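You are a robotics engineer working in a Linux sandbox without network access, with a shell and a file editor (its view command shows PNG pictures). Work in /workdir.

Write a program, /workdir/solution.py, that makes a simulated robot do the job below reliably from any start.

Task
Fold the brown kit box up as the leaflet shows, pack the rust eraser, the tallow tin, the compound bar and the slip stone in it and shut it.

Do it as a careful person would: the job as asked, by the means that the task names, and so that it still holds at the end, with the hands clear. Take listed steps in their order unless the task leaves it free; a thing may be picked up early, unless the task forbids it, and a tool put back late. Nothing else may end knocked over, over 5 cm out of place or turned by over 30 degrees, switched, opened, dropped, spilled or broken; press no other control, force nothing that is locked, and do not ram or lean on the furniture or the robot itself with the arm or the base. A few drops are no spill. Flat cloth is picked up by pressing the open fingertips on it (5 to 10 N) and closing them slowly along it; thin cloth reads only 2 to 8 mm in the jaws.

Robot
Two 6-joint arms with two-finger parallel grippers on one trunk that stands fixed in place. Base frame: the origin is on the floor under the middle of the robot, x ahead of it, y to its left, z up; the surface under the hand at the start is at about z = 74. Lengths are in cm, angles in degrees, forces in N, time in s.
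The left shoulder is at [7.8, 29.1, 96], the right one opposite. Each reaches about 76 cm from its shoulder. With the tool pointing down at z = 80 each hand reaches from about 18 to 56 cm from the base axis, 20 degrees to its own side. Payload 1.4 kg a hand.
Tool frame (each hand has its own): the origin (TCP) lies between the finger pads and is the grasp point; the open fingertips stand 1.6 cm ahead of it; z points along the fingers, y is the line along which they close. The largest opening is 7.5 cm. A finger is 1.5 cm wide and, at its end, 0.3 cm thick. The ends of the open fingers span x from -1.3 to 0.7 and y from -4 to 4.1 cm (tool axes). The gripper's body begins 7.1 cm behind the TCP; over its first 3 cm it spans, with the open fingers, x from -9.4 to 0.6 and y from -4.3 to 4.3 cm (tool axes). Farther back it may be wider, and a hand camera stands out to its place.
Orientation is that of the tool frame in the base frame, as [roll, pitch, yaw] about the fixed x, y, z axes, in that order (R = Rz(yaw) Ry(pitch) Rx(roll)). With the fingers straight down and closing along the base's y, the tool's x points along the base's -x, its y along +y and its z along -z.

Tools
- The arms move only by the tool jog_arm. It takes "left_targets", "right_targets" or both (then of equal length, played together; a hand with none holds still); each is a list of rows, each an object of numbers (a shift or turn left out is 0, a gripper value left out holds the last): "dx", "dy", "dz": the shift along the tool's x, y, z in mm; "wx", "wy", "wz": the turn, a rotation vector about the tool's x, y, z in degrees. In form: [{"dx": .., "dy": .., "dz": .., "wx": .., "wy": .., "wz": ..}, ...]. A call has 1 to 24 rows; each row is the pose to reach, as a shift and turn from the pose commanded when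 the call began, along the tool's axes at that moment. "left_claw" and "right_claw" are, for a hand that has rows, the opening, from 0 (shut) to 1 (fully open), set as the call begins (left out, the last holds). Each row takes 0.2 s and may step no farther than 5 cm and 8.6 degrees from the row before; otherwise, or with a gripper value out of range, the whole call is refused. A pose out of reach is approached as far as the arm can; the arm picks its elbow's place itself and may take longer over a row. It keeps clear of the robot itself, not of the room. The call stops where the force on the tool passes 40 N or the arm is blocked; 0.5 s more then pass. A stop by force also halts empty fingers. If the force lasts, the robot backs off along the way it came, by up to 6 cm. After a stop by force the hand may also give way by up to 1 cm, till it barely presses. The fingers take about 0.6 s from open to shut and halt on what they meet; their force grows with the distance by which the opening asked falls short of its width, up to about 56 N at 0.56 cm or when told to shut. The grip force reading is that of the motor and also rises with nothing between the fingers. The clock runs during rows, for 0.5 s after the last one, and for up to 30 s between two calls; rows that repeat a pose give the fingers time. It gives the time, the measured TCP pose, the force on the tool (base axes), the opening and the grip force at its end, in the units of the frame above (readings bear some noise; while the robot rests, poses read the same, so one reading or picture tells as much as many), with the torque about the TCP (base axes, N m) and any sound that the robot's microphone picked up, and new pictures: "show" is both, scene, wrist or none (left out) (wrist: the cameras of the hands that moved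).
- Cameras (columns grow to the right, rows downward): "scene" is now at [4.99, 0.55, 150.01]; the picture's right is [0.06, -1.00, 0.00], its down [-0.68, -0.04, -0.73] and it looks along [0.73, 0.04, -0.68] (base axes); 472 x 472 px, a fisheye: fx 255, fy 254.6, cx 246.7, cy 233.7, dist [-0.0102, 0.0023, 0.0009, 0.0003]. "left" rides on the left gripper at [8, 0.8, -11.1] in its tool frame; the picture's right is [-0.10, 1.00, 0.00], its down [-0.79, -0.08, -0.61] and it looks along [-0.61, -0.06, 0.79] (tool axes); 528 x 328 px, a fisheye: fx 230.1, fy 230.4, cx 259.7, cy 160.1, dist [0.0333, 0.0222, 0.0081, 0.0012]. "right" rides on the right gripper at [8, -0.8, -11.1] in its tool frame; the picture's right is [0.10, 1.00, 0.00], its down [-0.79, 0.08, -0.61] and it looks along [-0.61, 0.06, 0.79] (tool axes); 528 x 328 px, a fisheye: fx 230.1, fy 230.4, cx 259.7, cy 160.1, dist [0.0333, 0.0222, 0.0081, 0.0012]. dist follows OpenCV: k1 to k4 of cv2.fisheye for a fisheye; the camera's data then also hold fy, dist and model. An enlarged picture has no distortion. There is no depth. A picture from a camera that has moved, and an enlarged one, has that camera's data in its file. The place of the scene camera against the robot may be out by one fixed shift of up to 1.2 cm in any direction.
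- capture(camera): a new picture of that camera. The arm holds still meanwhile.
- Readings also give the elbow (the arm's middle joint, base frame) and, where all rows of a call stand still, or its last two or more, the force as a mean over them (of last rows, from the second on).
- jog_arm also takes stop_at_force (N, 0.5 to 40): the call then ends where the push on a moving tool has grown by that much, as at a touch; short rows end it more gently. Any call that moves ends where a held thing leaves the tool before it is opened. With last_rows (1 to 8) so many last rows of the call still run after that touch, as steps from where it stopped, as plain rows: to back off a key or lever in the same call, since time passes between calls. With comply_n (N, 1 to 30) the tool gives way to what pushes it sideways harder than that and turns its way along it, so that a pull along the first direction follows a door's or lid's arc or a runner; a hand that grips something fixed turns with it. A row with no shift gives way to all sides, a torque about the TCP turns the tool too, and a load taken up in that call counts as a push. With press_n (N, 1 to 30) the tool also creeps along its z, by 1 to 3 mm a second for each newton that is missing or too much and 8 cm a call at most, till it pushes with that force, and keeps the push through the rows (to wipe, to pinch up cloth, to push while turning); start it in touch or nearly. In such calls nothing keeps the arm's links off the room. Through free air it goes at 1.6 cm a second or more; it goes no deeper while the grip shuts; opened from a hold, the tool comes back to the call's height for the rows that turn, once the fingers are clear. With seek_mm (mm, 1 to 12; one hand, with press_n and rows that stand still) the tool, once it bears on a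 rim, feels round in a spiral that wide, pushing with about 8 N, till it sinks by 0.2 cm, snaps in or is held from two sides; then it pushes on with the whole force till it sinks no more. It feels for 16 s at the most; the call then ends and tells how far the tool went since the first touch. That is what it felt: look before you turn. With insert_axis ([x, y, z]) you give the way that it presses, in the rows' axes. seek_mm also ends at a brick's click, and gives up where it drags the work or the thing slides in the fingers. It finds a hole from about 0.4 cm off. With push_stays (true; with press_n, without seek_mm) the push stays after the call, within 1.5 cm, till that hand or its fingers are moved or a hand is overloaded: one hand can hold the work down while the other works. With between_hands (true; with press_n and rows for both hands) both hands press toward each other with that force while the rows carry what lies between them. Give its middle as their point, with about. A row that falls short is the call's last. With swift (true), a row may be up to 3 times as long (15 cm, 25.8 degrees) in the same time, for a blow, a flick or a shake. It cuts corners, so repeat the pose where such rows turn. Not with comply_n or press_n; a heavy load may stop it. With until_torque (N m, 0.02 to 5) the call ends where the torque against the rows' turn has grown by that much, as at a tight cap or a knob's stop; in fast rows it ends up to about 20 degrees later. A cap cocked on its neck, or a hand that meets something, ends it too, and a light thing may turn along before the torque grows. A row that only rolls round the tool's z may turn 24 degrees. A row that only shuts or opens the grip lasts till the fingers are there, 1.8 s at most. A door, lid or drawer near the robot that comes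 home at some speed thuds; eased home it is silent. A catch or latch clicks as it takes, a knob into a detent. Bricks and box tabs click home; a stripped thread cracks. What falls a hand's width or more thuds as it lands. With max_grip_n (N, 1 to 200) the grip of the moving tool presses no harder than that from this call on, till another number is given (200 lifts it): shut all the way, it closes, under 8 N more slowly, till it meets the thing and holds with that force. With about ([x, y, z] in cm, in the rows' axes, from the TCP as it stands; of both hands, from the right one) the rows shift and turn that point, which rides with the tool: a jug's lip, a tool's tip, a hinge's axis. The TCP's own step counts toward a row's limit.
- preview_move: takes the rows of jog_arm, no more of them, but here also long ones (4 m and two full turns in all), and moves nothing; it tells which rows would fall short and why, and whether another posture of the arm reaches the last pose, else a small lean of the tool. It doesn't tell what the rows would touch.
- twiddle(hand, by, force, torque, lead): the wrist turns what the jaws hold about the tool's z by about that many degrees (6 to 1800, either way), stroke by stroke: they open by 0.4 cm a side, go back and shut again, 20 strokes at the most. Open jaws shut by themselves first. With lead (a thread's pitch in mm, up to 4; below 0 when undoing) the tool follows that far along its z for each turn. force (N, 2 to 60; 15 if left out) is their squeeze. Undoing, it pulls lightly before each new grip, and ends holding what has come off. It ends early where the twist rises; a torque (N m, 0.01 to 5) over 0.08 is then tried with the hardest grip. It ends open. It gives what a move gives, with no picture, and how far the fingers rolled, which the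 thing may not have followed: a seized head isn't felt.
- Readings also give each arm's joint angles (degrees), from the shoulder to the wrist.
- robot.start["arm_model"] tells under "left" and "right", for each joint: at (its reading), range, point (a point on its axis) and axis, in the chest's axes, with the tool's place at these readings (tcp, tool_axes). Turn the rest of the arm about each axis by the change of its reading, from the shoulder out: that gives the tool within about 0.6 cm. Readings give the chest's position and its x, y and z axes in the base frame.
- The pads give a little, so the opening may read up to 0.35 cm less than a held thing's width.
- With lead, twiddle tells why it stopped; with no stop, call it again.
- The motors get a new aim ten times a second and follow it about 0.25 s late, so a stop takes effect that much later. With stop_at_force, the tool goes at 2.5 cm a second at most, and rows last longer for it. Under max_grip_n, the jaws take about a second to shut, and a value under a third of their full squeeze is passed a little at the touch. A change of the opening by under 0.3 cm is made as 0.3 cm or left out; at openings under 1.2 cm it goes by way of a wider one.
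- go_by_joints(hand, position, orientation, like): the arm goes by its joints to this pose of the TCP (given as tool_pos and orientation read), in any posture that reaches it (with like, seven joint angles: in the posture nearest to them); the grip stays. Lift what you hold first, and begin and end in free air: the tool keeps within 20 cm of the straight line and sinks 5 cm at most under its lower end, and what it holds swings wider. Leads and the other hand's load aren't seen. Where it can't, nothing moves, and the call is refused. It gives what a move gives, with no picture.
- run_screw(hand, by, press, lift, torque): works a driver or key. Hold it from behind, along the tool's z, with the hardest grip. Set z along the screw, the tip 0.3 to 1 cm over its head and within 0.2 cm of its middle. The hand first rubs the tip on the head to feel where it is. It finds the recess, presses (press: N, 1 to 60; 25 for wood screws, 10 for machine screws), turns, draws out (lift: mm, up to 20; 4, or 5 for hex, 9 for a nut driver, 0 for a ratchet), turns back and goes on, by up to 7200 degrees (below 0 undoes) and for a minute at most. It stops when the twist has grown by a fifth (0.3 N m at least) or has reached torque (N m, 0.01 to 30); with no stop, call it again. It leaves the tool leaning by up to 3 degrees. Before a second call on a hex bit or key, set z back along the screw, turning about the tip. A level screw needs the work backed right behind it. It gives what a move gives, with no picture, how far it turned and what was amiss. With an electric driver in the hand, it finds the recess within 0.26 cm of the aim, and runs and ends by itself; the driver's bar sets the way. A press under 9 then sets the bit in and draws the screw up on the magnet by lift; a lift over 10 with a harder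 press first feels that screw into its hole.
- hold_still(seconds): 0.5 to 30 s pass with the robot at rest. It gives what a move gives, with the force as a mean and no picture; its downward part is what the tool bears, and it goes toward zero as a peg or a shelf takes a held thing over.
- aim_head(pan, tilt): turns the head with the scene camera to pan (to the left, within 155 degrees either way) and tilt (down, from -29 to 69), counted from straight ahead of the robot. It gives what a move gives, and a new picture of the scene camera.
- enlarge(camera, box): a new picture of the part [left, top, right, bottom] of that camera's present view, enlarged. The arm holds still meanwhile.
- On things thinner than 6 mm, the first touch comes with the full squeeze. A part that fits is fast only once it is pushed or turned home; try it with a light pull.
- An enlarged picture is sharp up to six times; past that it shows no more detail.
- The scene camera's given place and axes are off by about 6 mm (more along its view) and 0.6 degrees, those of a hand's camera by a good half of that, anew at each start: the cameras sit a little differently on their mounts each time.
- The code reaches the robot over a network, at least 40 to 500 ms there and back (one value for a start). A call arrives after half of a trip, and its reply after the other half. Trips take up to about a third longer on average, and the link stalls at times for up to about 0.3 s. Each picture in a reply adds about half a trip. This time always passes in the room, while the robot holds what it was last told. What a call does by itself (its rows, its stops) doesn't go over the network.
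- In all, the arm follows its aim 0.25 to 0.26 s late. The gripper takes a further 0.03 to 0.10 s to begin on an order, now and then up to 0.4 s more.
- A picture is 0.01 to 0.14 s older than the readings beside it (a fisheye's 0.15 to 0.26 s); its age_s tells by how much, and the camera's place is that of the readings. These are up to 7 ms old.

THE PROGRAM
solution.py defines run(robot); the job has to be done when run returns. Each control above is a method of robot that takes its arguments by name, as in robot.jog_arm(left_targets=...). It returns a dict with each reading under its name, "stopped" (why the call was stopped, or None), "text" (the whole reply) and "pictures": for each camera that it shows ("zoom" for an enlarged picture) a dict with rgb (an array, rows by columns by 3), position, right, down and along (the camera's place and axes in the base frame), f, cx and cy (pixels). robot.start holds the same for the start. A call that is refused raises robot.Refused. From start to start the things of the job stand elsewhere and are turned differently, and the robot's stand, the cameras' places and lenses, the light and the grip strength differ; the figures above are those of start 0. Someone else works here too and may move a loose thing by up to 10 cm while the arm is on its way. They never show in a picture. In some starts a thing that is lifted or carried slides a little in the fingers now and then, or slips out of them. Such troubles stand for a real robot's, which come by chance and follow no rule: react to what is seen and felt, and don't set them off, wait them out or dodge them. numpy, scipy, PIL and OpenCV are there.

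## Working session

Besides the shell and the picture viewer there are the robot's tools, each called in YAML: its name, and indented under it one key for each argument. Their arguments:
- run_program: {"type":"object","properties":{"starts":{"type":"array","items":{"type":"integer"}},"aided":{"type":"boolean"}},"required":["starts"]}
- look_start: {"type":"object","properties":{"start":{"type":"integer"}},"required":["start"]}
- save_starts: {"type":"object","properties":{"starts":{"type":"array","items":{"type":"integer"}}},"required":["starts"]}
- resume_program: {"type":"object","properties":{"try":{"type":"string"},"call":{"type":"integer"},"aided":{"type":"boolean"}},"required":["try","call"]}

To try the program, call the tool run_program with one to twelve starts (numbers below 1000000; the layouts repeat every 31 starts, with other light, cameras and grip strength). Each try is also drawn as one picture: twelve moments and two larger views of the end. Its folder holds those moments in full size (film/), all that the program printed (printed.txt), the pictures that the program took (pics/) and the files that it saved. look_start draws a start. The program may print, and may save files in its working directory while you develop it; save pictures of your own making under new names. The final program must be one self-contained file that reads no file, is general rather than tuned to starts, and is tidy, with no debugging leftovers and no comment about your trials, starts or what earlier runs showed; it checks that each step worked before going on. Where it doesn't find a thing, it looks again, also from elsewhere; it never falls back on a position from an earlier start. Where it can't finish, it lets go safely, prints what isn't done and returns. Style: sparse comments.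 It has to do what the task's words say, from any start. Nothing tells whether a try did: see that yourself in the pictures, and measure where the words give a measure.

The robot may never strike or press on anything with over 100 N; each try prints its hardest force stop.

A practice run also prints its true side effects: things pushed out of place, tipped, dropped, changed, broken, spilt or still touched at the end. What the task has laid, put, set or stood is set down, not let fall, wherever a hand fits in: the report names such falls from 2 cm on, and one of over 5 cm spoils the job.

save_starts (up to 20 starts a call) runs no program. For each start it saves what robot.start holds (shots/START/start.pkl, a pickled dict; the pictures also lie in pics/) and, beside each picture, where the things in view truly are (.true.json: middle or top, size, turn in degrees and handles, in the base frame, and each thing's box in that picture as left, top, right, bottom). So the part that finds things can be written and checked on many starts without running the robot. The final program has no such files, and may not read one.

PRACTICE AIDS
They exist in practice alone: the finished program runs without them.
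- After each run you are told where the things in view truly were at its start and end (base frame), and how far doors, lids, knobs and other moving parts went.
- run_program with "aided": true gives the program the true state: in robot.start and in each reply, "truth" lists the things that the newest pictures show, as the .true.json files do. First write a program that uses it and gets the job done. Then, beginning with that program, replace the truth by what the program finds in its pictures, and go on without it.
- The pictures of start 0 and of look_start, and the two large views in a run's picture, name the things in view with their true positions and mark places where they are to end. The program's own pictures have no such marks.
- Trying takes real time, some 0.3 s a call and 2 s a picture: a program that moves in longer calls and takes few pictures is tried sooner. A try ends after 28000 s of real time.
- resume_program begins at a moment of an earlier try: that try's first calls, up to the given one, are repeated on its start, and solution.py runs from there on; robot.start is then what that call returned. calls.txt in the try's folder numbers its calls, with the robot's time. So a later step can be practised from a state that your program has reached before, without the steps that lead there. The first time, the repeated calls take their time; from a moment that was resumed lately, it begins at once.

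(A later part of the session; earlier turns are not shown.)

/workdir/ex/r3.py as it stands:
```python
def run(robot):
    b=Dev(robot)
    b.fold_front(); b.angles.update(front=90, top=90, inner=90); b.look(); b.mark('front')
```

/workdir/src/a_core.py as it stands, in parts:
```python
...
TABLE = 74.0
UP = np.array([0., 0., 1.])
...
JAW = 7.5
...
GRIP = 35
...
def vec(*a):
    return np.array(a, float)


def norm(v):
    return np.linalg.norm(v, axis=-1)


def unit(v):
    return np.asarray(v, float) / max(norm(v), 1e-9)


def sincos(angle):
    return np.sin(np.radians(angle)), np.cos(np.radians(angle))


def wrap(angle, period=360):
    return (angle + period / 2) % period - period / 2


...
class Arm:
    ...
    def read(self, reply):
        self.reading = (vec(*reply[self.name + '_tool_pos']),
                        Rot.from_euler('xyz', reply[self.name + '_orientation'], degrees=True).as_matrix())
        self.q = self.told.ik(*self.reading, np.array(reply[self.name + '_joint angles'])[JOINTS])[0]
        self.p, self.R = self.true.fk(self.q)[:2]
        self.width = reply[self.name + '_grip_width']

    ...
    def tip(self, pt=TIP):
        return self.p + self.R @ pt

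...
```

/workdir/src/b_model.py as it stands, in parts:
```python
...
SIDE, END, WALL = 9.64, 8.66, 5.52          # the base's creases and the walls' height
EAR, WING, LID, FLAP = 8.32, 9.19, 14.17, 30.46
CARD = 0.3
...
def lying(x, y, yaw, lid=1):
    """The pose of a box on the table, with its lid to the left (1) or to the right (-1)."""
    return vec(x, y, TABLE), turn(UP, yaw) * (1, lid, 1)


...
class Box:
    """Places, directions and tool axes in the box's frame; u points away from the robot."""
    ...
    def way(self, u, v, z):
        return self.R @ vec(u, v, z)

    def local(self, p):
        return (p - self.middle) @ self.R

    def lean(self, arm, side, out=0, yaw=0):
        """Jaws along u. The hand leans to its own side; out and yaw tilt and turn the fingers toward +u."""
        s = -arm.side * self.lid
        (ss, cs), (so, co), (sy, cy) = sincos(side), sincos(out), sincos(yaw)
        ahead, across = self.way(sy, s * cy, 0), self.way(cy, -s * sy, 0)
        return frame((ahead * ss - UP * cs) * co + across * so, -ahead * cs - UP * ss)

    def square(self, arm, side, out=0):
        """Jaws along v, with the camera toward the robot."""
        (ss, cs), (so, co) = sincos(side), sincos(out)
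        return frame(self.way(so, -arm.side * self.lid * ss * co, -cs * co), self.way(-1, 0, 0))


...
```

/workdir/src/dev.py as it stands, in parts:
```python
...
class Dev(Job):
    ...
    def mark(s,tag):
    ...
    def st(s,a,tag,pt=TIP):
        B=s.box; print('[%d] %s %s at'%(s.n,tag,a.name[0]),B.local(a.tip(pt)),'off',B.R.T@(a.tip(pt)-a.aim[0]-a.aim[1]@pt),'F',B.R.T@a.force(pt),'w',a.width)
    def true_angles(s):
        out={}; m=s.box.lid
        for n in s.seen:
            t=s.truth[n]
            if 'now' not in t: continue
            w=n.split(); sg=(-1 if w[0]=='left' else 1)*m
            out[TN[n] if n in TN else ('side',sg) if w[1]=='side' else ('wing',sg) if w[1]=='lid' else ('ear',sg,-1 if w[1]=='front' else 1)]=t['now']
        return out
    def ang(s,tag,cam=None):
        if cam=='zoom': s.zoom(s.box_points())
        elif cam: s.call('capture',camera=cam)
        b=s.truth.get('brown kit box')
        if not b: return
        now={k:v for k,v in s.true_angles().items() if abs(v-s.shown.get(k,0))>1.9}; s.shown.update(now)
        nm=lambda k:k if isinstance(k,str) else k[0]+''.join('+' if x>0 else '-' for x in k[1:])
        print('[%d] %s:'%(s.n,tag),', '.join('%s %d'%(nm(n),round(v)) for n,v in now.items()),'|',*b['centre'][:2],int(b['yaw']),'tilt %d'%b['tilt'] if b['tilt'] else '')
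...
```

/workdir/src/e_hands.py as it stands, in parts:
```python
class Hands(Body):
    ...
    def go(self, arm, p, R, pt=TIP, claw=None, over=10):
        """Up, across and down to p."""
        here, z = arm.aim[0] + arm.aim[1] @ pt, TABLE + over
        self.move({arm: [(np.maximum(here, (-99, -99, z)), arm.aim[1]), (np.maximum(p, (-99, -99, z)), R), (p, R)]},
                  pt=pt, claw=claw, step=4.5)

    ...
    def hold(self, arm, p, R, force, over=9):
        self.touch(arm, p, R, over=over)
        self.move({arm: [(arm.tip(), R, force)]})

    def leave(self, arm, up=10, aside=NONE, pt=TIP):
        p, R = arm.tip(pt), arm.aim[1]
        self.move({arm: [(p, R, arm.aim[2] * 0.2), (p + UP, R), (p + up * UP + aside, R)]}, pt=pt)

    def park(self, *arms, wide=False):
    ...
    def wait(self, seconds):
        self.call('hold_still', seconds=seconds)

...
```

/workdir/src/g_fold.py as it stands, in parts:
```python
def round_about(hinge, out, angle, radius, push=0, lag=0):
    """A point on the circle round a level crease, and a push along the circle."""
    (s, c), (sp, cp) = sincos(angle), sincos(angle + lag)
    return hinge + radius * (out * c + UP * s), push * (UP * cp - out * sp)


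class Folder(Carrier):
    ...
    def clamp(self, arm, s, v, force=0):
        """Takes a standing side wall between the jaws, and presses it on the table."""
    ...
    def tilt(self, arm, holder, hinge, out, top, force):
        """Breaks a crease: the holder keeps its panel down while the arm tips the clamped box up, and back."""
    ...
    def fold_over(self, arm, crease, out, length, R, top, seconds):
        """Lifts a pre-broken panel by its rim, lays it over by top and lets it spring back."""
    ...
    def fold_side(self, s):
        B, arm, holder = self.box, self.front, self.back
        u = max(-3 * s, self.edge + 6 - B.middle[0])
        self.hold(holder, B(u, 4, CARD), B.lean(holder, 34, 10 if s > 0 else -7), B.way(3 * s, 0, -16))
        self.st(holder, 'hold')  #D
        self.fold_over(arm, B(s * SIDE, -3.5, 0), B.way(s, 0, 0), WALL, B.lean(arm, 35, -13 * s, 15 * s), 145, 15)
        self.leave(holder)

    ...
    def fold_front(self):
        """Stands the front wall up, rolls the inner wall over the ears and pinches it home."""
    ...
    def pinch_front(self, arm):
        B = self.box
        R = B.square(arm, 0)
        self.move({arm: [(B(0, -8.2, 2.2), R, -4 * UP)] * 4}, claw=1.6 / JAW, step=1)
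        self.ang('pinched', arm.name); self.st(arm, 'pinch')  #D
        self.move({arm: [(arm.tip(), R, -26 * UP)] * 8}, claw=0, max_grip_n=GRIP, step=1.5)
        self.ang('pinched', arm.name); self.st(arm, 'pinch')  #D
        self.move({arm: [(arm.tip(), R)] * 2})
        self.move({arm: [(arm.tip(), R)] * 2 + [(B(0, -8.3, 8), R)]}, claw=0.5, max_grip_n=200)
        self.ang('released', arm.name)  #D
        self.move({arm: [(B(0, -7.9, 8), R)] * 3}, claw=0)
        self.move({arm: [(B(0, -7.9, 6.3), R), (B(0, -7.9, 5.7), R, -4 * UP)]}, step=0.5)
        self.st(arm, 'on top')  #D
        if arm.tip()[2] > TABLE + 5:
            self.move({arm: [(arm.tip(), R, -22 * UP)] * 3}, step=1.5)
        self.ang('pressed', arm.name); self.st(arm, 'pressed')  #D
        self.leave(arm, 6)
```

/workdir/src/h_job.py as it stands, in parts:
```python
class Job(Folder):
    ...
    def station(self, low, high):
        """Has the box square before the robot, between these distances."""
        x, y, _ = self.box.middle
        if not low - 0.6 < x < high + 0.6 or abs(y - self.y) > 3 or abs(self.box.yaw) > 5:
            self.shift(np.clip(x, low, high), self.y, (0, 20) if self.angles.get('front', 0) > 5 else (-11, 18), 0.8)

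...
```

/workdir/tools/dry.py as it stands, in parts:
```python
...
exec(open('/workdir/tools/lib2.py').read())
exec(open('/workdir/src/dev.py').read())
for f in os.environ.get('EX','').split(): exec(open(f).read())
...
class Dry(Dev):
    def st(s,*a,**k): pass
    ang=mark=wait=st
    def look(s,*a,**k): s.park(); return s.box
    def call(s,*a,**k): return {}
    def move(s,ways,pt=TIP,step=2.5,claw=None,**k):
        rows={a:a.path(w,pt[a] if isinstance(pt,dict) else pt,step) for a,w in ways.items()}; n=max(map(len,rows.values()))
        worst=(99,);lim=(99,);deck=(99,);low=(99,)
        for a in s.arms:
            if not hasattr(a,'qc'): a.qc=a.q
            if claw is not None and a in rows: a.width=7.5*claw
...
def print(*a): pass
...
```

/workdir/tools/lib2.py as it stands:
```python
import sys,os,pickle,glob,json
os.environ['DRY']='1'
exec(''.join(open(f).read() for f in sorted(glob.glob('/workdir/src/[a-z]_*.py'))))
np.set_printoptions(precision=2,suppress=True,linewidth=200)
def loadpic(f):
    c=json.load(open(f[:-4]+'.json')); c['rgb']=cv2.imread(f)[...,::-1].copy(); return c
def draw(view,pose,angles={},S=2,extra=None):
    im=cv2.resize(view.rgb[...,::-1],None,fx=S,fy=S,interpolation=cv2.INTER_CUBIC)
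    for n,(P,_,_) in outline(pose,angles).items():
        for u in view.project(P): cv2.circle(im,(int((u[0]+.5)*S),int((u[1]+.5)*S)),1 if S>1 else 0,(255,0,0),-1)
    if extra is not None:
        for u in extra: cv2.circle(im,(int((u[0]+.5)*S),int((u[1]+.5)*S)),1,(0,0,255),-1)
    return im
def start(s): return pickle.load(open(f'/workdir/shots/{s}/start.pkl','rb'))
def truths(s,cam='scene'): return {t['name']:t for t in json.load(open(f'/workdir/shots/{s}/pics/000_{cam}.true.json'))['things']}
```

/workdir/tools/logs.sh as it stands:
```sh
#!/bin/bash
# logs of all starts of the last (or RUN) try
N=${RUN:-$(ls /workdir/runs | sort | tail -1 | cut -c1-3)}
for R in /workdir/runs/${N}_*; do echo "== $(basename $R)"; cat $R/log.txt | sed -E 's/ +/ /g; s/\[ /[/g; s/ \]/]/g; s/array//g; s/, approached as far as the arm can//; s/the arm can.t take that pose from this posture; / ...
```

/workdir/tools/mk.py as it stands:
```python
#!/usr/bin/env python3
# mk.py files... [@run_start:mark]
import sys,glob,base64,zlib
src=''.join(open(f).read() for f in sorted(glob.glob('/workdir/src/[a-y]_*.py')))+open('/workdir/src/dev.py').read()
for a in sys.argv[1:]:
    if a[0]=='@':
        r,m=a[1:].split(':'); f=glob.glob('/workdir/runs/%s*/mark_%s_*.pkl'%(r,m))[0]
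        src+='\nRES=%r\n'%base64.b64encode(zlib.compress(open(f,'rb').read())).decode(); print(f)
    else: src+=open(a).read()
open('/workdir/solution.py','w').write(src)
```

resume_program:
  try: "049_start7"
  call: 196
  aided: true

```text
start 7: the program ran to its end; ended at 466 s after 31 calls; force stops 0; side effects: none; picture: runs/050_start7/film.png
truly, at the start (base frame, cm): brown kit box middle [49.0, 9.5, 74.1], turned -11.0 degrees; rust eraser middle [51.5, 43.6, 75.3], turned -150.0 degrees; brown kit box inside top [49.0, 9.6, 74.3], turned -11.0 degrees; tallow tin middle [45.0, -21.5, 75.0], turned 175.0 degrees; compound bar middle [38.2, 50.7, 75.0], turned 119.0 degrees; slip stone middle [52.5, -36.4, 74.9], turned -92.0 degrees; brown kit box left back ear middle [39.1, 23.0, 74.1], turned to 0.0 degrees (shut 90.0, open 0.0); brown kit box left side middle [36.8, 11.9, 74.1], turned to 0.0 degrees (shut 90.0, open 0.0); brown kit box left front ear middle [34.6, 0.9, 74.1], turned to 0.0 degrees (shut 90.0, open 0.0); brown kit box left lid wing middle [42.4, 34.0, 74.2], turned to 0.0 degrees (shut 90.0, open 0.0); brown kit box back wall middle [51.3, 20.7, 74.1], turned to -0.0 degrees (shut 90.0, open 0.0); brown kit box inner wall middle [45.5, -7.7, 74.1], turned to 0.0 degrees (shut 90.0, open 0.0); brown kit box wall top middle [46.1, -4.8, 74.1], turned to 0.0 degrees (shut 90.0, open 0.0); brown kit box front wall middle [46.7, -1.7, 74.1], turned to -0.0 degrees (shut 90.0, open 0.0); brown kit box lid middle [53.4, 31.4, 74.1], turned to 0.0 degrees (shut 90.0, open 0.0); brown kit box right back ear middle [63.4, 18.0, 74.1], turned to 0.0 degrees (shut 90.0, open 0.0)
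truly, at the end (base frame, cm): brown kit box middle [42.8, -5.8, 74.1], turned 1.0 degrees; rust eraser middle [32.2, 42.3, 75.0], turned -153.0 degrees; brown kit box inside top [42.8, -5.6, 74.3], turned 1.0 degrees; tallow tin middle [42.5, -31.4, 75.0], turned 154.0 degrees; compound bar middle [38.2, 50.7, 75.0], turned 119.0 degrees; slip stone middle [52.5, -36.4, 74.9], turned -92.0 degrees; brown kit box lid flap middle [42.2, 27.0, 74.2], turned to 0.3 degrees (shut 90.0, open 0.0); brown kit box left front ear middle [36.2, -14.2, 77.0], turned to 89.6 degrees (shut 90.0, open 0.0); brown kit box wall top middle [43.0, -14.1, 79.8], turned to 73.0 degrees (shut 90.0, open 0.0); brown kit box left lid wing middle [31.0, 16.7, 74.2], turned to 1.2 degrees (shut 90.0, open 0.0); brown kit box front wall middle [43.0, -14.4, 76.9], turned to 89.8 degrees (shut 90.0, open 0.0); brown kit box inner wall middle [43.0, -13.7, 77.1], turned to 106.0 degrees (shut 90.0, open 0.0); brown kit box lid middle [42.4, 16.6, 74.2], turned to -0.1 degrees (shut 90.0, open 0.0); brown kit box right front ear middle [49.8, -14.0, 77.0], turned to 89.6 degrees (shut 90.0, open 0.0); brown kit box left side middle [33.1, -6.0, 76.9], turned to 88.5 degrees (shut 90.0, open 0.0); brown kit box right lid wing middle [53.7, 17.1, 74.2], turned to 1.1 degrees (shut 90.0, open 0.0)
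truly, parts that move: brown kit box left back ear turns from 90 (shut) to 0 (open) degrees: 0 at the start, -19.1 to 166.4 on the way, 90.5 at the end; brown kit box left side turns from 90 (shut) to 0 (open) degrees: 0 at the start, -0.1 to 143.1 on the way, 88.5 at the end; brown kit box left front ear turns from 90 (shut) to 0 (open) degrees: 0 at the start, -19.1 to 172 on the way, 89.6 at the end; brown kit box left lid wing turns from 90 (shut) to 0 (open) degrees: 0 at the start, 0 to 1.4 on the way, 1.2 at the end; brown kit box back wall turns from 90 (shut) to 0 (open) degrees: -0 at the start, -2.1 to 11.1 on the way, 0 at the end; brown kit box inner wall turns from 90 (shut) to 0 (open) degrees: 0 at the start, 0 to 108.3 on the way, 106 at the end; brown kit box wall top turns from 90 (shut) to 0 (open) degrees: 0 at the start, 0 to 85.4 on the way, 73 at the end; brown kit box front wall turns from 90 (shut) to 0 (open) degrees: -0 at the start, -0 to 90 on the way, 89.8 at the end
```

```bash
cd /workdir; tools/logs.sh
```

```text
== 050_start7
[199] hold l at [-0.1 3.3 0.8] off [-0.2 0.1 -0.2] F [0. -2. -14.9] w 0.0
[206] up: inner 6, top 7, back 0, front 88 | 42.9 -5.5 1 
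[206] up r at [0.3 -7.5 11.4] off [0.3 1.1 1.4] F [-0.8 1.3 -2.2] w 7.5
[208] rolled: top 70, inner 19, front 85 | 42.9 -5.5 1 
[208] rolled r at [0.4 -3.4 6.3] off [0.4 1. 0.3] F [-0.6 -0.8 -6.3] w 7.5
[210] rolled: top 85, inner 28, front 83, ear-- 91, side+ 90, side- 90 | 42.9 -5.5 1 
[210] rolled r at [0.3 -3.9 4.1] off [0.3 1. 0.1] F [-0.6 -1.9 -7.7] w 7.5
[212] rolled: front 88, top 74, inner 77, ear+- 90 | 42.9 -5.5 1 
[212] rolled r at [0.2 -5.8 1.7] off [0.2 0.6 -0.8] F [-0.5 -4.5 -3.] w 7.5
[214] pinched: inner 88, top 80 | 42.8 -5.8 1 
[214] pinch r at [0.1 -8.2 1.7] off [0.1 0. -0.5] F [-0.3 -0.5 -1.9] w 1.77
[216] pinched: inner 108, front 90, top 72, side+ 88, side- 88 | 42.8 -5.8 1 
[216] pinch r at [0.1 -8.6 1.3] off [-0. -0.4 -0.4] F [-0.4 0.2 -24.8] w 0.87
[219] released: | 42.8 -5.8 1 
[221] on top r at [-0.1 -7.9 5.2] off [-0.1 -0. -0.5] F [-0.3 -0.1 -2.1] w 0.0
[223] pressed: inner 106 | 42.8 -5.8 1 
[223] pressed r at [-0.4 -7.2 1.7] off [-0.4 0.7 -3.5] F [-1. -2.5 -7.1] w 0.0
[227] look (42.4 -6.3 1) n=255: | 42.8 -5.8 1 
MARK front 227
```

```bash
cd /workdir; python3 - <<'E'
p='/workdir/src/g_fold.py'; s=open(p).read()
i=s.index("        self.move({arm: [(arm.tip(), R)] * 2})\n        self.move({arm: [(arm.tip(), R)] * 2 + [(B(0, -8.3, 8), R)]}")
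s=s[:i]+'''        self.move({arm: [(arm.tip(), R)] * 2})
        top = B(0, B.local(arm.tip())[1] + 0.25, WALL + 0.3)
        self.move({arm: [(arm.tip(), R)] * 2 + [(top + 2.5 * UP, R)]}, claw=0.5, max_grip_n=200)
        self.ang('released', arm.name)  #D
        R = B.lean(arm, 0)
        self.move({arm: [(top + 2.5 * UP, R), (top + 1.2 * UP, R), (top + 1.2 * UP, R)]}, claw=0)
        top += (top - arm.tip()) * (0.7, 0.7, 0)
        self.move({arm: [(top, R, -4 * UP)]}, step=0.5)
        self.st(arm, 'on top')  #D
        for force in (18, 30):
            if arm.tip()[2] > TABLE + 4.6:
                self.move({arm: [(arm.tip(), R, -force * UP)] * 3}, step=1.5)
            self.ang('pressed', arm.name); self.st(arm, 'pressed')  #D
        self.leave(arm, 6)
'''
open(p,'w').write(s)
E
python3 tools/mk.py ex/r3.py @049_start7:prefront
```

```text
/workdir/runs/049_start7/mark_prefront_196.pkl
```

resume_program:
  try: "049_start7"
  call: 196
  aided: true

```text
start 7: the program ran to its end; ended at 469 s after 33 calls; force stops 0; side effects: none; picture: runs/051_start7/film.png
truly, at the start (base frame, cm): brown kit box middle [49.0, 9.5, 74.1], turned -11.0 degrees; rust eraser middle [51.5, 43.6, 75.3], turned -150.0 degrees; brown kit box inside top [49.0, 9.6, 74.3], turned -11.0 degrees; tallow tin middle [45.0, -21.5, 75.0], turned 175.0 degrees; compound bar middle [38.2, 50.7, 75.0], turned 119.0 degrees; slip stone middle [52.5, -36.4, 74.9], turned -92.0 degrees; brown kit box left back ear middle [39.1, 23.0, 74.1], turned to 0.0 degrees (shut 90.0, open 0.0); brown kit box left side middle [36.8, 11.9, 74.1], turned to 0.0 degrees (shut 90.0, open 0.0); brown kit box left front ear middle [34.6, 0.9, 74.1], turned to 0.0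 degrees (shut 90.0, open 0.0); brown kit box left lid wing middle [42.4, 34.0, 74.2], turned to 0.0 degrees (shut 90.0, open 0.0); brown kit box back wall middle [51.3, 20.7, 74.1], turned to -0.0 degrees (shut 90.0, open 0.0); brown kit box inner wall middle [45.5, -7.7, 74.1], turned to 0.0 degrees (shut 90.0, open 0.0); brown kit box wall top middle [46.1, -4.8, 74.1], turned to 0.0 degrees (shut 90.0, open 0.0); brown kit box front wall middle [46.7, -1.7, 74.1], turned to -0.0 degrees (shut 90.0, open 0.0); brown kit box lid middle [53.4, 31.4, 74.1], turned to 0.0 degrees (shut 90.0, open 0.0); brown kit box right back ear middle [63.4, 18.0, 74.1], turned to 0.0 degrees (shut 90.0, open 0.0)
truly, at the end (base frame, cm): brown kit box middle [42.9, -5.7, 74.1], turned 1.0 degrees; rust eraser middle [32.2, 42.3, 75.0], turned -153.0 degrees; brown kit box inside top [42.8, -5.5, 74.3], turned 1.0 degrees; tallow tin middle [42.5, -31.3, 75.0], turned 154.0 degrees; compound bar middle [38.2, 50.7, 75.0], turned 119.0 degrees; slip stone middle [52.5, -36.4, 74.9], turned -92.0 degrees; brown kit box lid flap middle [42.2, 27.1, 74.2], turned to 0.3 degrees (shut 90.0, open 0.0); brown kit box wall top middle [43.1, -17.8, 78.8], turned to 42.8 degrees (shut 90.0, open 0.0); brown kit box inner wall middle [43.0, -15.2, 80.2], turned to 63.0 degrees (shut 90.0, open 0.0); brown kit box left front ear middle [36.1, -14.0, 77.1], turned to 92.6 degrees (shut 90.0, open 0.0); brown kit box left lid wing middle [31.0, 16.8, 74.2], turned to 1.2 degrees (shut 90.0, open 0.0); brown kit box front wall middle [43.1, -16.1, 76.3], turned to 51.2 degrees (shut 90.0, open 0.0); brown kit box lid middle [42.4, 16.6, 74.2], turned to -0.1 degrees (shut 90.0, open 0.0);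 brown kit box right front ear middle [50.1, -13.7, 77.2], turned to 93.3 degrees (shut 90.0, open 0.0); brown kit box left side middle [33.0, -5.9, 76.9], turned to 85.8 degrees (shut 90.0, open 0.0); brown kit box right lid wing middle [53.7, 17.2, 74.2], turned to 1.1 degrees (shut 90.0, open 0.0)
truly, parts that move: brown kit box left back ear turns from 90 (shut) to 0 (open) degrees: 0 at the start, 0 to 90.7 on the way, 90.5 at the end; brown kit box left side turns from 90 (shut) to 0 (open) degrees: 0 at the start, 0 to 90.4 on the way, 85.8 at the end; brown kit box left front ear turns from 90 (shut) to 0 (open) degrees: 0 at the start, 0 to 95 on the way, 92.6 at the end; brown kit box left lid wing turns from 90 (shut) to 0 (open) degrees: 0 at the start, 0 to 1.2 on the way, 1.2 at the end; brown kit box back wall turns from 90 (shut) to 0 (open) degrees: -0 at the start, -0.1 to 0.1 on the way, 0.1 at the end; brown kit box inner wall turns from 90 (shut) to 0 (open) degrees: 0 at the start, 0 to 108.9 on the way, 63 at the end; brown kit box wall top turns from 90 (shut) to 0 (open) degrees: 0 at the start, 0 to 83.5 on the way, 42.8 at the end; brown kit box front wall turns from 90 (shut) to 0 (open) degrees: -0 at the start, -0 to 90 on the way, 51.2 at the end
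```

```bash
cd /workdir; tools/logs.sh '10,$p'
```

```text
== 051_start7
[214] pinched: inner 90, front 89, top 79 | 42.8 -5.7 1 
[214] pinch r at [0.2 -8.1 1.7] off [0.2 0.1 -0.5] F [-0.4 -0.5 -2.] w 1.74
[216] pinched: inner 109, top 71, side- 88 | 42.9 -5.7 1 
[216] pinch r at [0.1 -8.5 1.4] off [-0. -0.4 -0.3] F [-0.4 0.2 -25.] w 0.87
[219] released: inner 68, top 43, front 65, side+ 87 | 42.9 -5.7 1 
[221] on top r at [-0. -8.1 6.4] off [0. 0.2 0.5] F [0.4 -0.6 -6.8] w 0.0
[223] pressed: inner 70, top 46, front 52, side- 86 | 42.9 -5.7 1 
[223] pressed r at [-0.2 -7.8 6.1] off [-0.2 0.3 -0.3] F [-0.2 -0.7 -17.4] w 0.0
[225] pressed: inner 73, front 56, ear-- 95, ear+- 99, side+ 89, side- 90 | 42.8 -5.7 1 
[225] pressed r at [-0.3 -7.2 5.4] off [-0.1 0.6 -0.6] F [-0.4 -0.7 -27.8] w 0.0
 [227] left hand out of reach: row 6 (row 6: the arm would meet the other arm; short by 1.1 cm and 0.0 degrees)
[229] look (42.4 -9.4 1) n=179: top 43, inner 63, ear-- 93, front 51, ear+- 93, side- 86 | 42.9 -5.7 1 
MARK front 229
```

```bash
cd /workdir; cat > ex/r3.py <<'E'
def pinch_front(self, arm):
    B = self.box; R = B.square(arm, 0)
    self.move({arm: [(B(0, -8.2, 2.8), R, -2 * UP)] * 4}, claw=1.6 / JAW, step=1)
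    self.ang('pinched', arm.name); self.st(arm, 'pinch'); self.mark('pinch')
    for grip,force in ((35,5),(35,28),(28,28),(22,26),(16,20),(10,13),(5,7)):
        self.move({arm: [(arm.tip(), R, -force * UP)] * 5}, claw=0, max_grip_n=grip, step=2.5)
        self.ang('pinched %d %d'%(grip,force), arm.name); self.st(arm, 'pinch')
    self.move({arm: [(arm.tip(), R)] * 2})
    top = B(0, B.local(arm.tip())[1] + 0.25, WALL + 0.3)
    self.move({arm: [(arm.tip(), R)] * 2 + [(top + 2.5 * UP, R)]}, claw=0.5, max_grip_n=200)
    self.ang('released', arm.name)
Dev.pinch_front=pinch_front
def run(robot):
    b=Dev(robot)
    b.fold_front()
E
sed -i 's/abs(v-s.shown.get(k,0))>1.9/abs(v-s.shown.get(k,0))>(0.6 if k in ("top","inner") else 1.9)/' src/dev.py
python3 tools/mk.py ex/r3.py @049_start7:prefront
```

```text
/workdir/runs/049_start7/mark_prefront_196.pkl
```

resume_program:
  try: "049_start7"
  call: 196
  aided: true

```text
start 7: the program ran to its end; ended at 463 s after 36 calls; force stops 0; side effects: none; picture: runs/052_start7/film.png
truly, at the start (base frame, cm): brown kit box middle [49.0, 9.5, 74.1], turned -11.0 degrees; rust eraser middle [51.5, 43.6, 75.3], turned -150.0 degrees; brown kit box inside top [49.0, 9.6, 74.3], turned -11.0 degrees; tallow tin middle [45.0, -21.5, 75.0], turned 175.0 degrees; compound bar middle [38.2, 50.7, 75.0], turned 119.0 degrees; slip stone middle [52.5, -36.4, 74.9], turned -92.0 degrees; brown kit box left back ear middle [39.1, 23.0, 74.1], turned to 0.0 degrees (shut 90.0, open 0.0); brown kit box left side middle [36.8, 11.9, 74.1], turned to 0.0 degrees (shut 90.0, open 0.0); brown kit box left front ear middle [34.6, 0.9, 74.1], turned to 0.0 degrees (shut 90.0, open 0.0); brown kit box left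 lid wing middle [42.4, 34.0, 74.2], turned to 0.0 degrees (shut 90.0, open 0.0); brown kit box back wall middle [51.3, 20.7, 74.1], turned to -0.0 degrees (shut 90.0, open 0.0); brown kit box inner wall middle [45.5, -7.7, 74.1], turned to 0.0 degrees (shut 90.0, open 0.0); brown kit box wall top middle [46.1, -4.8, 74.1], turned to 0.0 degrees (shut 90.0, open 0.0); brown kit box front wall middle [46.7, -1.7, 74.1], turned to -0.0 degrees (shut 90.0, open 0.0); brown kit box lid middle [53.4, 31.4, 74.1], turned to 0.0 degrees (shut 90.0, open 0.0); brown kit box right back ear middle [63.4, 18.0, 74.1], turned to 0.0 degrees (shut 90.0, open 0.0)
truly, at the end (base frame, cm): brown kit box middle [42.8, -6.0, 74.1], turned 1.0 degrees; rust eraser middle [32.2, 42.3, 75.0], turned -153.0 degrees; brown kit box inside top [42.8, -5.8, 74.3], turned 1.0 degrees; tallow tin middle [42.5, -31.4, 75.0], turned 154.0 degrees; compound bar middle [38.2, 50.7, 75.0], turned 119.0 degrees; slip stone middle [52.5, -36.4, 74.9], turned -92.0 degrees; brown kit box wall top middle [43.0, -14.3, 79.7], turned to 78.3 degrees (shut 90.0, open 0.0); brown kit box inner wall middle [43.0, -14.0, 77.1], turned to 100.8 degrees (shut 90.0, open 0.0); brown kit box front wall middle [43.0, -14.7, 76.9], turned to 89.6 degrees (shut 90.0, open 0.0); brown kit box left front ear middle [36.2, -14.5, 77.0], turned to 89.6 degrees (shut 90.0, open 0.0); brown kit box right front ear middle [49.8, -14.2, 77.0], turned to 89.6 degrees (shut 90.0, open 0.0); brown kit box left back ear middle [35.9, 2.2, 77.0], turned to 90.5 degrees (shut 90.0, open 0.0); brown kit box right back ear middle [49.4, 2.5, 77.0], turned to 90.2 degrees (shut 90.0, open 0.0); brown kit box back wall middle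 [42.6, 5.4, 74.2], turned to 0.0 degrees (shut 90.0, open 0.0); brown kit box left side middle [33.1, -6.2, 76.9], turned to 88.7 degrees (shut 90.0, open 0.0); brown kit box right side middle [52.5, -5.8, 76.9], turned to 88.7 degrees (shut 90.0, open 0.0)
truly, parts that move: brown kit box left back ear turns from 90 (shut) to 0 (open) degrees: 0 at the start, 0 to 90.7 on the way, 90.5 at the end; brown kit box left side turns from 90 (shut) to 0 (open) degrees: 0 at the start, 0 to 89.9 on the way, 88.7 at the end; brown kit box left front ear turns from 90 (shut) to 0 (open) degrees: 0 at the start, 0 to 92.7 on the way, 89.6 at the end; brown kit box left lid wing turns from 90 (shut) to 0 (open) degrees: 0 at the start, 0 to 1.2 on the way, 1.2 at the end; brown kit box back wall turns from 90 (shut) to 0 (open) degrees: -0 at the start, -0.1 to 1.1 on the way, 0 at the end; brown kit box inner wall turns from 90 (shut) to 0 (open) degrees: 0 at the start, 0 to 109.3 on the way, 100.8 at the end; brown kit box wall top turns from 90 (shut) to 0 (open) degrees: 0 at the start, 0 to 86.2 on the way, 78.3 at the end; brown kit box front wall turns from 90 (shut) to 0 (open) degrees: -0 at the start, -0 to 90 on the way, 89.6 at the end
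```

```bash
cd /workdir; tools/logs.sh '10,$p'
```

```text
== 052_start7
[214] pinched: inner 86, top 81 | 42.8 -6.0 1 tilt 1
[214] pinch r at [-0. -8.4 2.1] off [-0. -0.2 -0.7] F [-0.4 -0.3 0.8] w 1.8
MARK pinch 214
[216] pinched 35 5: inner 109, top 71 | 42.8 -6.0 1 
[216] pinch r at [0.1 -8.8 1.8] off [0.1 -0.4 -0.3] F [-0.3 0.5 -3.7] w 0.87
[218] pinched 35 28: top 72 | 42.8 -6.0 1 
[218] pinch r at [0.1 -9. 1.4] off [0. -0.2 -0.4] F [-0.3 -0. -26.6] w 0.87
[220] pinched 28 28: inner 108, top 72 | 42.8 -6.0 1 
[220] pinch r at [0.1 -9. 1.3] off [-0. -0.1 -0.1] F [-0. -0.1 -27.7] w 0.87
[222] pinched 22 26: inner 105, top 75 | 42.8 -6.0 1 
[222] pinch r at [0.1 -9. 1.3] off [0. -0. 0.] F [0.1 -0. -25.8] w 0.9
[224] pinched 16 20: inner 102, top 78 | 42.8 -6.0 1 
[224] pinch r at [0.1 -9. 1.2] off [-0. 0.1 -0.1] F [-0.3 -0.1 -19.8] w 0.9
[226] pinched 10 13: | 42.8 -6.0 1 
[226] pinch r at [0.1 -8.9 1.3] off [0. 0.1 0.1] F [-0.4 -0. -13.6] w 0.93
[228] pinched 5 7: inner 101, top 79 | 42.8 -6.0 1 
[228] pinch r at [0.1 -8.9 1.2] off [0. 0. -0.1] F [-0.6 -0.1 -7.] w 0.93
[231] released: top 78 | 42.8 -6.0 1 
```

```bash
cd /workdir; python3 - <<'E'
p='/workdir/src/g_fold.py'; s=open(p).read()
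i=s.index("        self.move({arm: [(B(0, -8.2, 2.2), R, -4 * UP)] * 4}"); j=s.index("        self.move({arm: [(arm.tip(), R)] * 2})\n        top =")
s=s[:i]+'''        self.move({arm: [(B(0, -8.2, 2.8), R, -2 * UP)] * 4}, claw=1.6 / JAW, step=1)
        # As the grip eases, the push draws the inner wall's tabs down into their slots.
        for grip, force in ((GRIP, 6), (GRIP, 27), (22, 26), (16, 22), (8, 10)):
            self.move({arm: [(arm.tip(), R, -force * UP)] * 5}, claw=0, max_grip_n=grip)
        self.ang('pinched', arm.name); self.st(arm, 'pinch')  #D
'''+s[j:]
s+='''
    def fold_back(self):
        """Folds the back wall's crease by standing the tray up on it."""
        B, arm, holder = self.box, self.front, self.back
        self.hold(holder, B(-1.2, 11.2, CARD), B.square(holder, 48), B.way(0, -2, -20))
        self.st(holder, 'hold')  #D
        hinge, out, R = B(0, END, 0), B.way(0, -1, 0), B.square(arm, 55)
        self.go(arm, B(0, -11, 3), R, claw=0)
        self.move({arm: [(B(0, -9, 3), R, -5 * out)]}, step=0.7)
        self.st(arm, 'on')  #D
        x, z = (arm.tip() - hinge) @ np.c_[out, UP]

        def tipped(angle, across, along=6):
            p, force = round_about(hinge, out, angle + np.degrees(np.arctan2(z, x)), np.hypot(x, z), across)
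            return p, B.square(arm, 55 - 0.45 * angle), force - along * unit(p - hinge)

        self.move({arm: [tipped(a, min(a / 3, 2.2)) for a in (0, 3, 8, 15, 30, 45)]}, step=1.5)
        self.ang('45', 'scene'); self.st(arm, '45'); self.st(holder, 'h')  #D
        self.move({arm: [tipped(a, 1.8) for a in (60, 75, 88)]}, step=1.5)
        self.ang('88', 'scene'); self.st(arm, '88'); self.st(holder, 'h')  #D
        self.move({arm: [tipped(a, (a - 50) / 40) for a in (80, 60, 45, 30, 15, 5, 0)]}, step=1.5)
        self.ang('0', 'scene'); self.st(arm, '0'); self.st(holder, 'h')  #D
        self.wait(5)
        self.move({arm: [tipped(5, 0, 3), tipped(10, 0, 0), (B(0, -13, 7), R)]}, step=1.5)
        self.ang('free', 'scene')  #D
        self.leave(holder, aside=-4 * out)
'''
open(p,'w').write(s)
E
cat > ex/r3.py <<'E'
def run(robot):
    b=Dev(robot)
    b.pinch_front(b.front); b.leave(b.back); b.angles.update(front=90, top=90, inner=90); b.look(); b.mark('front')
    b.fold_back(); b.look(); b.wait(20); b.look(); b.mark('back')
E
python3 tools/dry.py 'b.fold_back()' 41.5,-5.5,1,27 45.5,-6,1,37 37.5,-6,1,19 | uniq;  python3 tools/mk.py ex/r3.py @052_start7:pinch
```

```text
41.5,-5.5,1,27 b.fold_back()
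45.5,-6,1,37 b.fold_back()
   ! fold_back <module> [(limit, -7.0, r, j2, 10.0)]
   ! fold_back <module> [(limit, -1.0, r, j2, 0.0)]
37.5,-6,1,19 b.fold_back()
/workdir/runs/052_start7/mark_pinch_214.pkl
```

resume_program:
  try: "052_start7"
  call: 214
  aided: true

```text
start 7: the program ran to its end; ended at 532 s after 39 calls; force stops 0; side effects: none; picture: runs/053_start7/film.png
truly, at the start (base frame, cm): brown kit box middle [49.0, 9.5, 74.1], turned -11.0 degrees; rust eraser middle [51.5, 43.6, 75.3], turned -150.0 degrees; brown kit box inside top [49.0, 9.6, 74.3], turned -11.0 degrees; tallow tin middle [45.0, -21.5, 75.0], turned 175.0 degrees; compound bar middle [38.2, 50.7, 75.0], turned 119.0 degrees; slip stone middle [52.5, -36.4, 74.9], turned -92.0 degrees; brown kit box left back ear middle [39.1, 23.0, 74.1], turned to 0.0 degrees (shut 90.0, open 0.0); brown kit box left side middle [36.8, 11.9, 74.1], turned to 0.0 degrees (shut 90.0, open 0.0); brown kit box left front ear middle [34.6, 0.9, 74.1], turned to 0.0 degrees (shut 90.0, open 0.0); brown kit box left lid wing middle [42.4, 34.0, 74.2], turned to 0.0 degrees (shut 90.0, open 0.0); brown kit box back wall middle [51.3, 20.7, 74.1], turned to -0.0 degrees (shut 90.0, open 0.0); brown kit box inner wall middle [45.5, -7.7, 74.1], turned to 0.0 degrees (shut 90.0, open 0.0); brown kit box wall top middle [46.1, -4.8, 74.1], turned to 0.0 degrees (shut 90.0, open 0.0); brown kit box front wall middle [46.7, -1.7, 74.1], turned to -0.0 degrees (shut 90.0, open 0.0); brown kit box lid middle [53.4, 31.4, 74.1], turned to 0.0 degrees (shut 90.0, open 0.0); brown kit box right back ear middle [63.4, 18.0, 74.1], turned to 0.0 degrees (shut 90.0, open 0.0)
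truly, at the end (base frame, cm): brown kit box middle [42.8, -6.1, 74.1], turned 1.0 degrees; rust eraser middle [32.2, 42.3, 75.0], turned -153.0 degrees; brown kit box inside top [42.8, -5.9, 74.3], turned 1.0 degrees; tallow tin middle [42.5, -31.4, 75.0], turned 154.0 degrees; compound bar middle [38.2, 50.7, 75.0], turned 119.0 degrees; slip stone middle [52.5, -36.4, 74.9], turned -92.0 degrees; brown kit box lid flap middle [42.2, 24.2, 84.9], turned to 0.3 degrees (shut 90.0, open 0.0); brown kit box left lid wing middle [31.1, 14.9, 80.5], turned to 1.1 degrees (shut 90.0, open 0.0); brown kit box left front ear middle [36.2, -14.5, 77.0], turned to 89.6 degrees (shut 90.0, open 0.0); brown kit box wall top middle [43.0, -14.4, 79.7], turned to 81.9 degrees (shut 90.0, open 0.0); brown kit box lid middle [42.4, 14.8, 80.3], turned to -0.6 degrees (shut 90.0, open 0.0); brown kit box front wall middle [43.0, -14.7, 76.9], turned to 89.5 degrees (shut 90.0, open 0.0); brown kit box inner wall middle [43.0, -14.0, 77.0], turned to 97.3 degrees (shut 90.0, open 0.0); brown kit box right front ear middle [49.8, -14.3, 77.0], turned to 89.6 degrees (shut 90.0, open 0.0); brown kit box left side middle [33.1, -6.3, 76.9], turned to 88.8 degrees (shut 90.0, open 0.0); brown kit box right lid wing middle [53.7, 15.3, 80.5], turned to 1.0 degrees (shut 90.0, open 0.0)
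truly, parts that move: brown kit box left back ear turns from 90 (shut) to 0 (open) degrees: 0 at the start, 0 to 90.7 on the way, 89.2 at the end; brown kit box left side turns from 90 (shut) to 0 (open) degrees: 0 at the start, 0 to 89.9 on the way, 88.8 at the end; brown kit box left front ear turns from 90 (shut) to 0 (open) degrees: 0 at the start, 0 to 92.7 on the way, 89.6 at the end; brown kit box left lid wing turns from 90 (shut) to 0 (open) degrees: 0 at the start, 0 to 1.2 on the way, 1.1 at the end; brown kit box back wall turns from 90 (shut) to 0 (open) degrees: -0 at the start, -0.1 to 90.4 on the way, 27 at the end; brown kit box inner wall turns from 90 (shut) to 0 (open) degrees: 0 at the start, 0 to 109.9 on the way, 97.3 at the end; brown kit box wall top turns from 90 (shut) to 0 (open) degrees: 0 at the start, 0 to 86.2 on the way, 81.9 at the end; brown kit box front wall turns from 90 (shut) to 0 (open) degrees: -0 at the start, -0 to 90.5 on the way, 89.5 at the end
```

```bash
cd /workdir; tools/logs.sh
```

```text
== 053_start7
 SOUND 220 click, click
[221] pinched: inner 100 | 42.8 -6.0 1 
[221] pinch r at [0.1 -8.9 1.1] off [0. 0.1 -0.1] F [-0.5 -0.1 -9.8] w 0.93
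[224] released: top 80 | 42.8 -6.0 1 
[226] on top r at [-0.3 -8.5 6.1] off [-0.2 0.1 0.2] F [0.3 -0.5 -5.7] w 0.0
[228] pressed: | 42.8 -6.0 1 
[228] pressed r at [-0.5 -8.2 5.7] off [-0.2 0.3 -0.3] F [0. -0.6 -16.8] w 0.0
[230] pressed: top 82, inner 97 | 42.8 -6.0 1 
[230] pressed r at [-0.8 -8.2 5.4] off [-0.3 0. -0.3] F [-0.3 -0.2 -29.] w 0.0
 [232] left hand out of reach: row 6 (row 6: the arm would meet the other arm; short by 0.6 cm and 0.0 degrees)
[234] look (42.4 -6.5 1) n=260: | 42.8 -6.0 1 
MARK front 234
[237] hold l at [-1.3 11.5 0.1] off [-0.1 0.1 -0.4] F [0.1 -1.4 -18.2] w 0.0
[239] on r at [-0.2 -8.5 3.7] off [-0.2 0.5 0.7] F [-0.7 4. -1.1] w 0.0
[241] 45: front 90, back 49 | 42.8 -3.0 1 tilt 49
[241] 45 r at [0.2 -0.3 15.3] off [0.2 0.6 0.5] F [-1.1 3.7 -4.7] w 0.0
[241] h l at [-1.3 11.5 0.1] off [-0.1 0.1 -0.4] F [0. -1.3 -18.3] w 0.0
[243] 88: back 90 | 42.6 2.7 1 tilt 90
[243] 88 r at [0.2 12. 17.6] off [0.2 0.3 0.3] F [-1.7 0.1 -8.9] w 0.0
[243] h l at [-1.3 11.5 0.1] off [-0.1 0.1 -0.4] F [0.1 -1.4 -18.3] w 0.0
[245] 0: back 23 | 42.8 -5.3 1 tilt 23
[245] 0 r at [-0.7 -7.3 3.7] off [-0.7 1.2 0.1] F [-1. -0.2 -0.1] w 0.0
[245] h l at [-1.3 11.5 0.1] off [-0.1 0.1 -0.4] F [0.1 -1.4 -18.3] w 0.0
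[248] free: | 42.8 -5.3 1 tilt 23
[251] look (42.4 -6.6 1) n=160: | 42.8 -6.1 1 
[253] look (42.3 -6.6 1) n=158: | 42.8 -6.1 1 
MARK back 253
```

```bash
cd /workdir; python3 - <<'E'
p='/workdir/src/g_fold.py'; s=open(p).read()
i=s.index("        self.move({arm: [tipped(a, (a - 50) / 40) for a in")
s=s[:i]+'''        self.move({arm: [tipped(a, (a - 50) / 40) for a in (80, 60, 45, 30, 20)] + [tipped(20, 0, 0), (B(0, -12, 10), R)]}, step=1.5)
        self.ang('free', 'scene')  #D
        self.leave(holder, aside=-4 * out)

    def break_wing(self, s):
        B, arm, holder = self.box, self.front, self.back
        self.hold(holder, B(s * 10.8, 24, CARD), B.lean(holder, 30, 10 if s > 0 else -3), -15 * UP)
        self.st(holder, 'hold')  #D
        self.clamp(arm, -s, 2.5)
        self.tilt(arm, holder, B(s * WING, 0, 0), B.way(s, 0, 0), 38, 2)

    def break_flap(self):
        B, arm, holder = self.box, self.front, self.back
        self.hold(holder, B(0, 32, CARD), B.lean(holder, 30), -15 * UP)
        self.st(holder, 'hold')  #D
        self.clamp(arm, -1, 2.5)
        self.tilt(arm, holder, B(0, FLAP, 0), B.way(0, 1, 0), 34, 1.5)

    def hold_lid(self, u, push):
        """Presses the lid, which hovers on the folded back crease, down on the table."""
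        B, arm = self.box, self.front
        R, hinge, out = B.square(arm, 22), B(max(u, self.edge + 5 - B.middle[0]), END, CARD), B.way(0, 1, 0)
        arc = [round_about(hinge, out, a, 9.7)[0] for a in (50, 35, 20, 8, 1)]
        self.go(arm, arc[0], R, claw=0, over=15)
        self.move({arm: [(p, R) for p in arc[1:]] + [(arc[-1], R, -4 * UP)]}, step=0.7)
        self.move({arm: [(arm.tip(), R, push - 16 * UP)]})
        self.st(arm, 'hold'); self.ang('lid held', 'scene')  #D

    def free_lid(self):
        B, arm = self.box, self.front
        R, hinge = arm.aim[1], B(B.local(arm.tip())[0], END, CARD)
        arc = [round_about(hinge, B.way(0, 1, 0), a, norm(arm.tip() - hinge))[0] for a in (0, 10, 25, 45)]
        self.move({arm: [(arc[0], R, -3 * UP)] + [(p, R) for p in arc[1:]] + [(arc[-1] + 8 * UP, R)]}, step=1.5)

    def fold_wing(self, s):
        B, arm = self.box, self.back
        self.hold_lid(-3 * s, B.way(3 * s, 0, 0))
        self.fold_over(arm, B(s * WING, 25, 0), B.way(s, 0, 0), 4.66, B.lean(arm, 35, -13 * s, 15 * s), 166, 2)
        self.park(arm)
        self.free_lid()

    def fold_flap(self):
        B, arm = self.box, self.back
        self.hold_lid(0, B.way(0, 3, 0))
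        self.fold_over(arm, B(0, FLAP, 0), B.way(0, 1, 0), 4.6, B.square(arm, 25), 112, 0.5)
        self.park(arm)
        self.free_lid()

    def behind_lid(self, wall, lid, along, push, side, drag=0):
        """A way for the back hand: on the lid's outside, along from its crease, with the creases at these angles."""
        B, (s, c), (sl, cl) = self.box, sincos(wall), sincos(wall + lid)
        return (B(0, END + WALL * c + along * cl + 0.4 * sl, CARD / 2 + WALL * s + along * sl - 0.4 * cl), B.square(self.back, side),
                B.way(0, drag * cl - push * sl, drag * sl + push * cl))

    def raise_lid(self):
        """Stands the back wall up with the lid on it, and breaks the lid's crease."""
        B, arm, holder, way = self.box, self.back, self.front, self.behind_lid
        self.hold(holder, B(0, -1, CARD), B.square(holder, 30), B.way(0, 2, -16))
        self.st(holder, 'hold')  #D
        R = B.square(arm, 62)
        self.go(arm, B(0, 34, 2.5), R, claw=0, over=16)
        self.move({arm: [(B(0, 28, 2.5), R), way(20, 3, 14, 1.5, 66), way(35, 5, 13.5, 1.5, 70)]
                   + [way(wall, 5, 13.5, 1.5, 70) for wall in (45, 60, 75, 90)]}, step=1.5)
        self.ang('90', 'scene'); self.st(arm, '90'); self.wl()  #D
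        self.move({arm: [way(90, lid, 13.5, 2, 65) for lid in (15, 32)]}, step=1.5)
        self.ang('30', 'scene'); self.st(arm, '30'); self.wl()  #D
        self.wait(20)
        self.move({arm: [way(wall, 10, 13.5, 0, 70) for wall in (90, 70, 50, 35)] + [(B(0, 31, 13), R), (B(0, 31, 24), R)]})
        self.leave(holder)
'''
s=s.replace("145, 15)","140, 15)")
s=s.replace("        self.leave(arm, 6)\n","        self.leave(arm, 6, B.way(0, -8, 0))\n")
open(p,'w').write(s)
p='/workdir/src/h_job.py'; s=open(p).read()
s+='''
    def lid_creases(self):
        self.station(max(39, self.edge + 12.2), 52)
        self.break_wing(-1)
        self.angles['wing', -1] = 14
        self.look()
        x = min(max(41, self.edge + 6), 43.5, self.leaflet - 17.5)
        self.station(x - 1, x + 1)
        self.break_wing(1)
        self.angles['wing', 1] = 14
        self.look()
        self.break_flap()
        self.angles['flap'] = 12
        self.look()
        self.mark('creased')  #D
        self.fold_back()
        self.angles['back'] = 30
        self.look()
        self.mark('back')  #D

    def lid_parts(self):
        for s in (1, -1):
            self.fold_wing(s)
            self.angles['wing', s] = 92
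            self.look()
        self.fold_flap()
        self.angles['flap'] = 60
        self.look()
        self.mark('flap')  #D
        self.raise_lid()
        self.angles.update(back=50, lid=12)
        self.look()
        self.mark('raised')  #D
'''
open(p,'w').write(s)
p='/workdir/src/dev.py'; s=open(p).read()
s=s.replace("    def look(s,","""    def wall(s):
        l=s.truth['lid']; b=s.truth['brown kit box']; _,v,z=Box(lying(*b['centre'][:2],wrap(b['yaw'],180),s.box.lid)).local(vec(*l['centre'])); a=np.radians(l['now'])
        return np.degrees(np.arctan2(z-0.15,v-END)-np.arctan2(8.15*np.sin(a),WALL+8.15*np.cos(a)))
    def wl(s):
        if 'lid' in s.seen: print('    wall %.0f lid %.0f'%(s.wall(),s.truth['lid']['now']))
    def look(s,""")
s=s.replace("        return out\n","        if 'lid' in s.seen and 'back' not in out and not s.truth['brown kit box']['tilt']: out['back']=s.wall()\n        return out\n")
open(p,'w').write(s)
E
sed -i 's/    ang=mark=wait=st/    ang=mark=wait=wl=st/' tools/dry.py
python3 tools/dry.py 'b.break_wing(-1);b.break_wing(1);b.break_flap();b.fold_back();b.fold_wing(1);b.fold_wing(-1);b.fold_flap();b.raise_lid()' 41.5,-5.5,1,27 43.5,-6,1,37 37,-6,1,19 | uniq | cut -c1-140
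cat > ex/r3.py <<'E'
def run(robot):
    b=Dev(robot)
    b.lid_creases(); b.lid_parts()
E
python3 tools/mk.py ex/r3.py @053_start7:front
```

```text
41.5,-5.5,1,27 b.break_wing(-1)
41.5,-5.5,1,27 b.break_wing(1)
41.5,-5.5,1,27 b.break_flap()
41.5,-5.5,1,27 b.fold_back()
41.5,-5.5,1,27 b.fold_wing(1)
   ! fold_over fold_wing [(arms, 1.3, q, finger, wrist, 9.0)]
41.5,-5.5,1,27 b.fold_wing(-1)
   ! go hold_lid [(limit, -6.0, r, j2, 11.0)]
   ! hold_lid fold_wing [(limit, -4.0, r, j2, 5.0)]
   ! hold_lid fold_wing [(limit, -4.0, r, j2, 0.0)]
   ! free_lid fold_wing [(limit, -7.0, r, j2, 17.0)]
41.5,-5.5,1,27 b.fold_flap()
   ! park <module> [(limit, -5.0, r, j2, 0.0)]
41.5,-5.5,1,27 b.raise_lid()
   ! raise_lid <module> [(limit, -3.0, l, j3, 19.0)]
43.5,-6,1,37 b.break_wing(-1)
43.5,-6,1,37 b.break_wing(1)
43.5,-6,1,37 b.break_flap()
43.5,-6,1,37 b.fold_back()
43.5,-6,1,37 b.fold_wing(1)
   ! go touch [(arms, 1.8, q, finger, wrist, 11.0)]
   ! fold_over fold_wing [(arms, 1.9, q, finger, wrist, 8.0)]
43.5,-6,1,37 b.fold_wing(-1)
   ! go hold_lid [(limit, -6.0, r, j2, 12.0)]
   ! hold_lid fold_wing [(limit, -7.0, r, j2, 6.0)]
   ! hold_lid fold_wing [(limit, -7.0, r, j2, 0.0)]
   ! free_lid fold_wing [(limit, -22.0, r, j2, 17.0)]
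43.5,-6,1,37 b.fold_flap()
   ! park <module> [(limit, -8.0, r, j2, 0.0)]
   ! go hold_lid [(limit, -4.0, r, j2, 11.0)]
   ! free_lid fold_flap [(limit, -4.0, r, j2, 17.0)]
43.5,-6,1,37 b.raise_lid()
   ! raise_lid <module> [(limit, -3.0, l, j3, 19.0)]
37,-6,1,19 b.break_wing(-1)
37,-6,1,19 b.break_wing(1)
37,-6,1,19 b.break_flap()
37,-6,1,19 b.fold_back()
37,-6,1,19 b.fold_wing(1)
   ! go touch [(arms, 1.9, q, finger, wrist, 11.0)]
   ! swing fold_over [(arms, 1.9, q, body, wrist, 0.0)]
   ! swing fold_over [(arms, 1.8, q, body, wrist, 0.0)]
   ! fold_over fold_wing [(arms, 1.0, q, finger, wrist, 9.0)]
37,-6,1,19 b.fold_wing(-1)
   ! touch catch [(limit, -2.0, l, j2, 5.0)]
   ! catch fold_over [(limit, -2.0, l, j2, 0.0)]
37,-6,1,19 b.fold_flap()
37,-6,1,19 b.raise_lid()
   ! raise_lid <module> [(limit, -1.0, l, j3, 19.0)]
/workdir/runs/053_start7/mark_front_234.pkl
```

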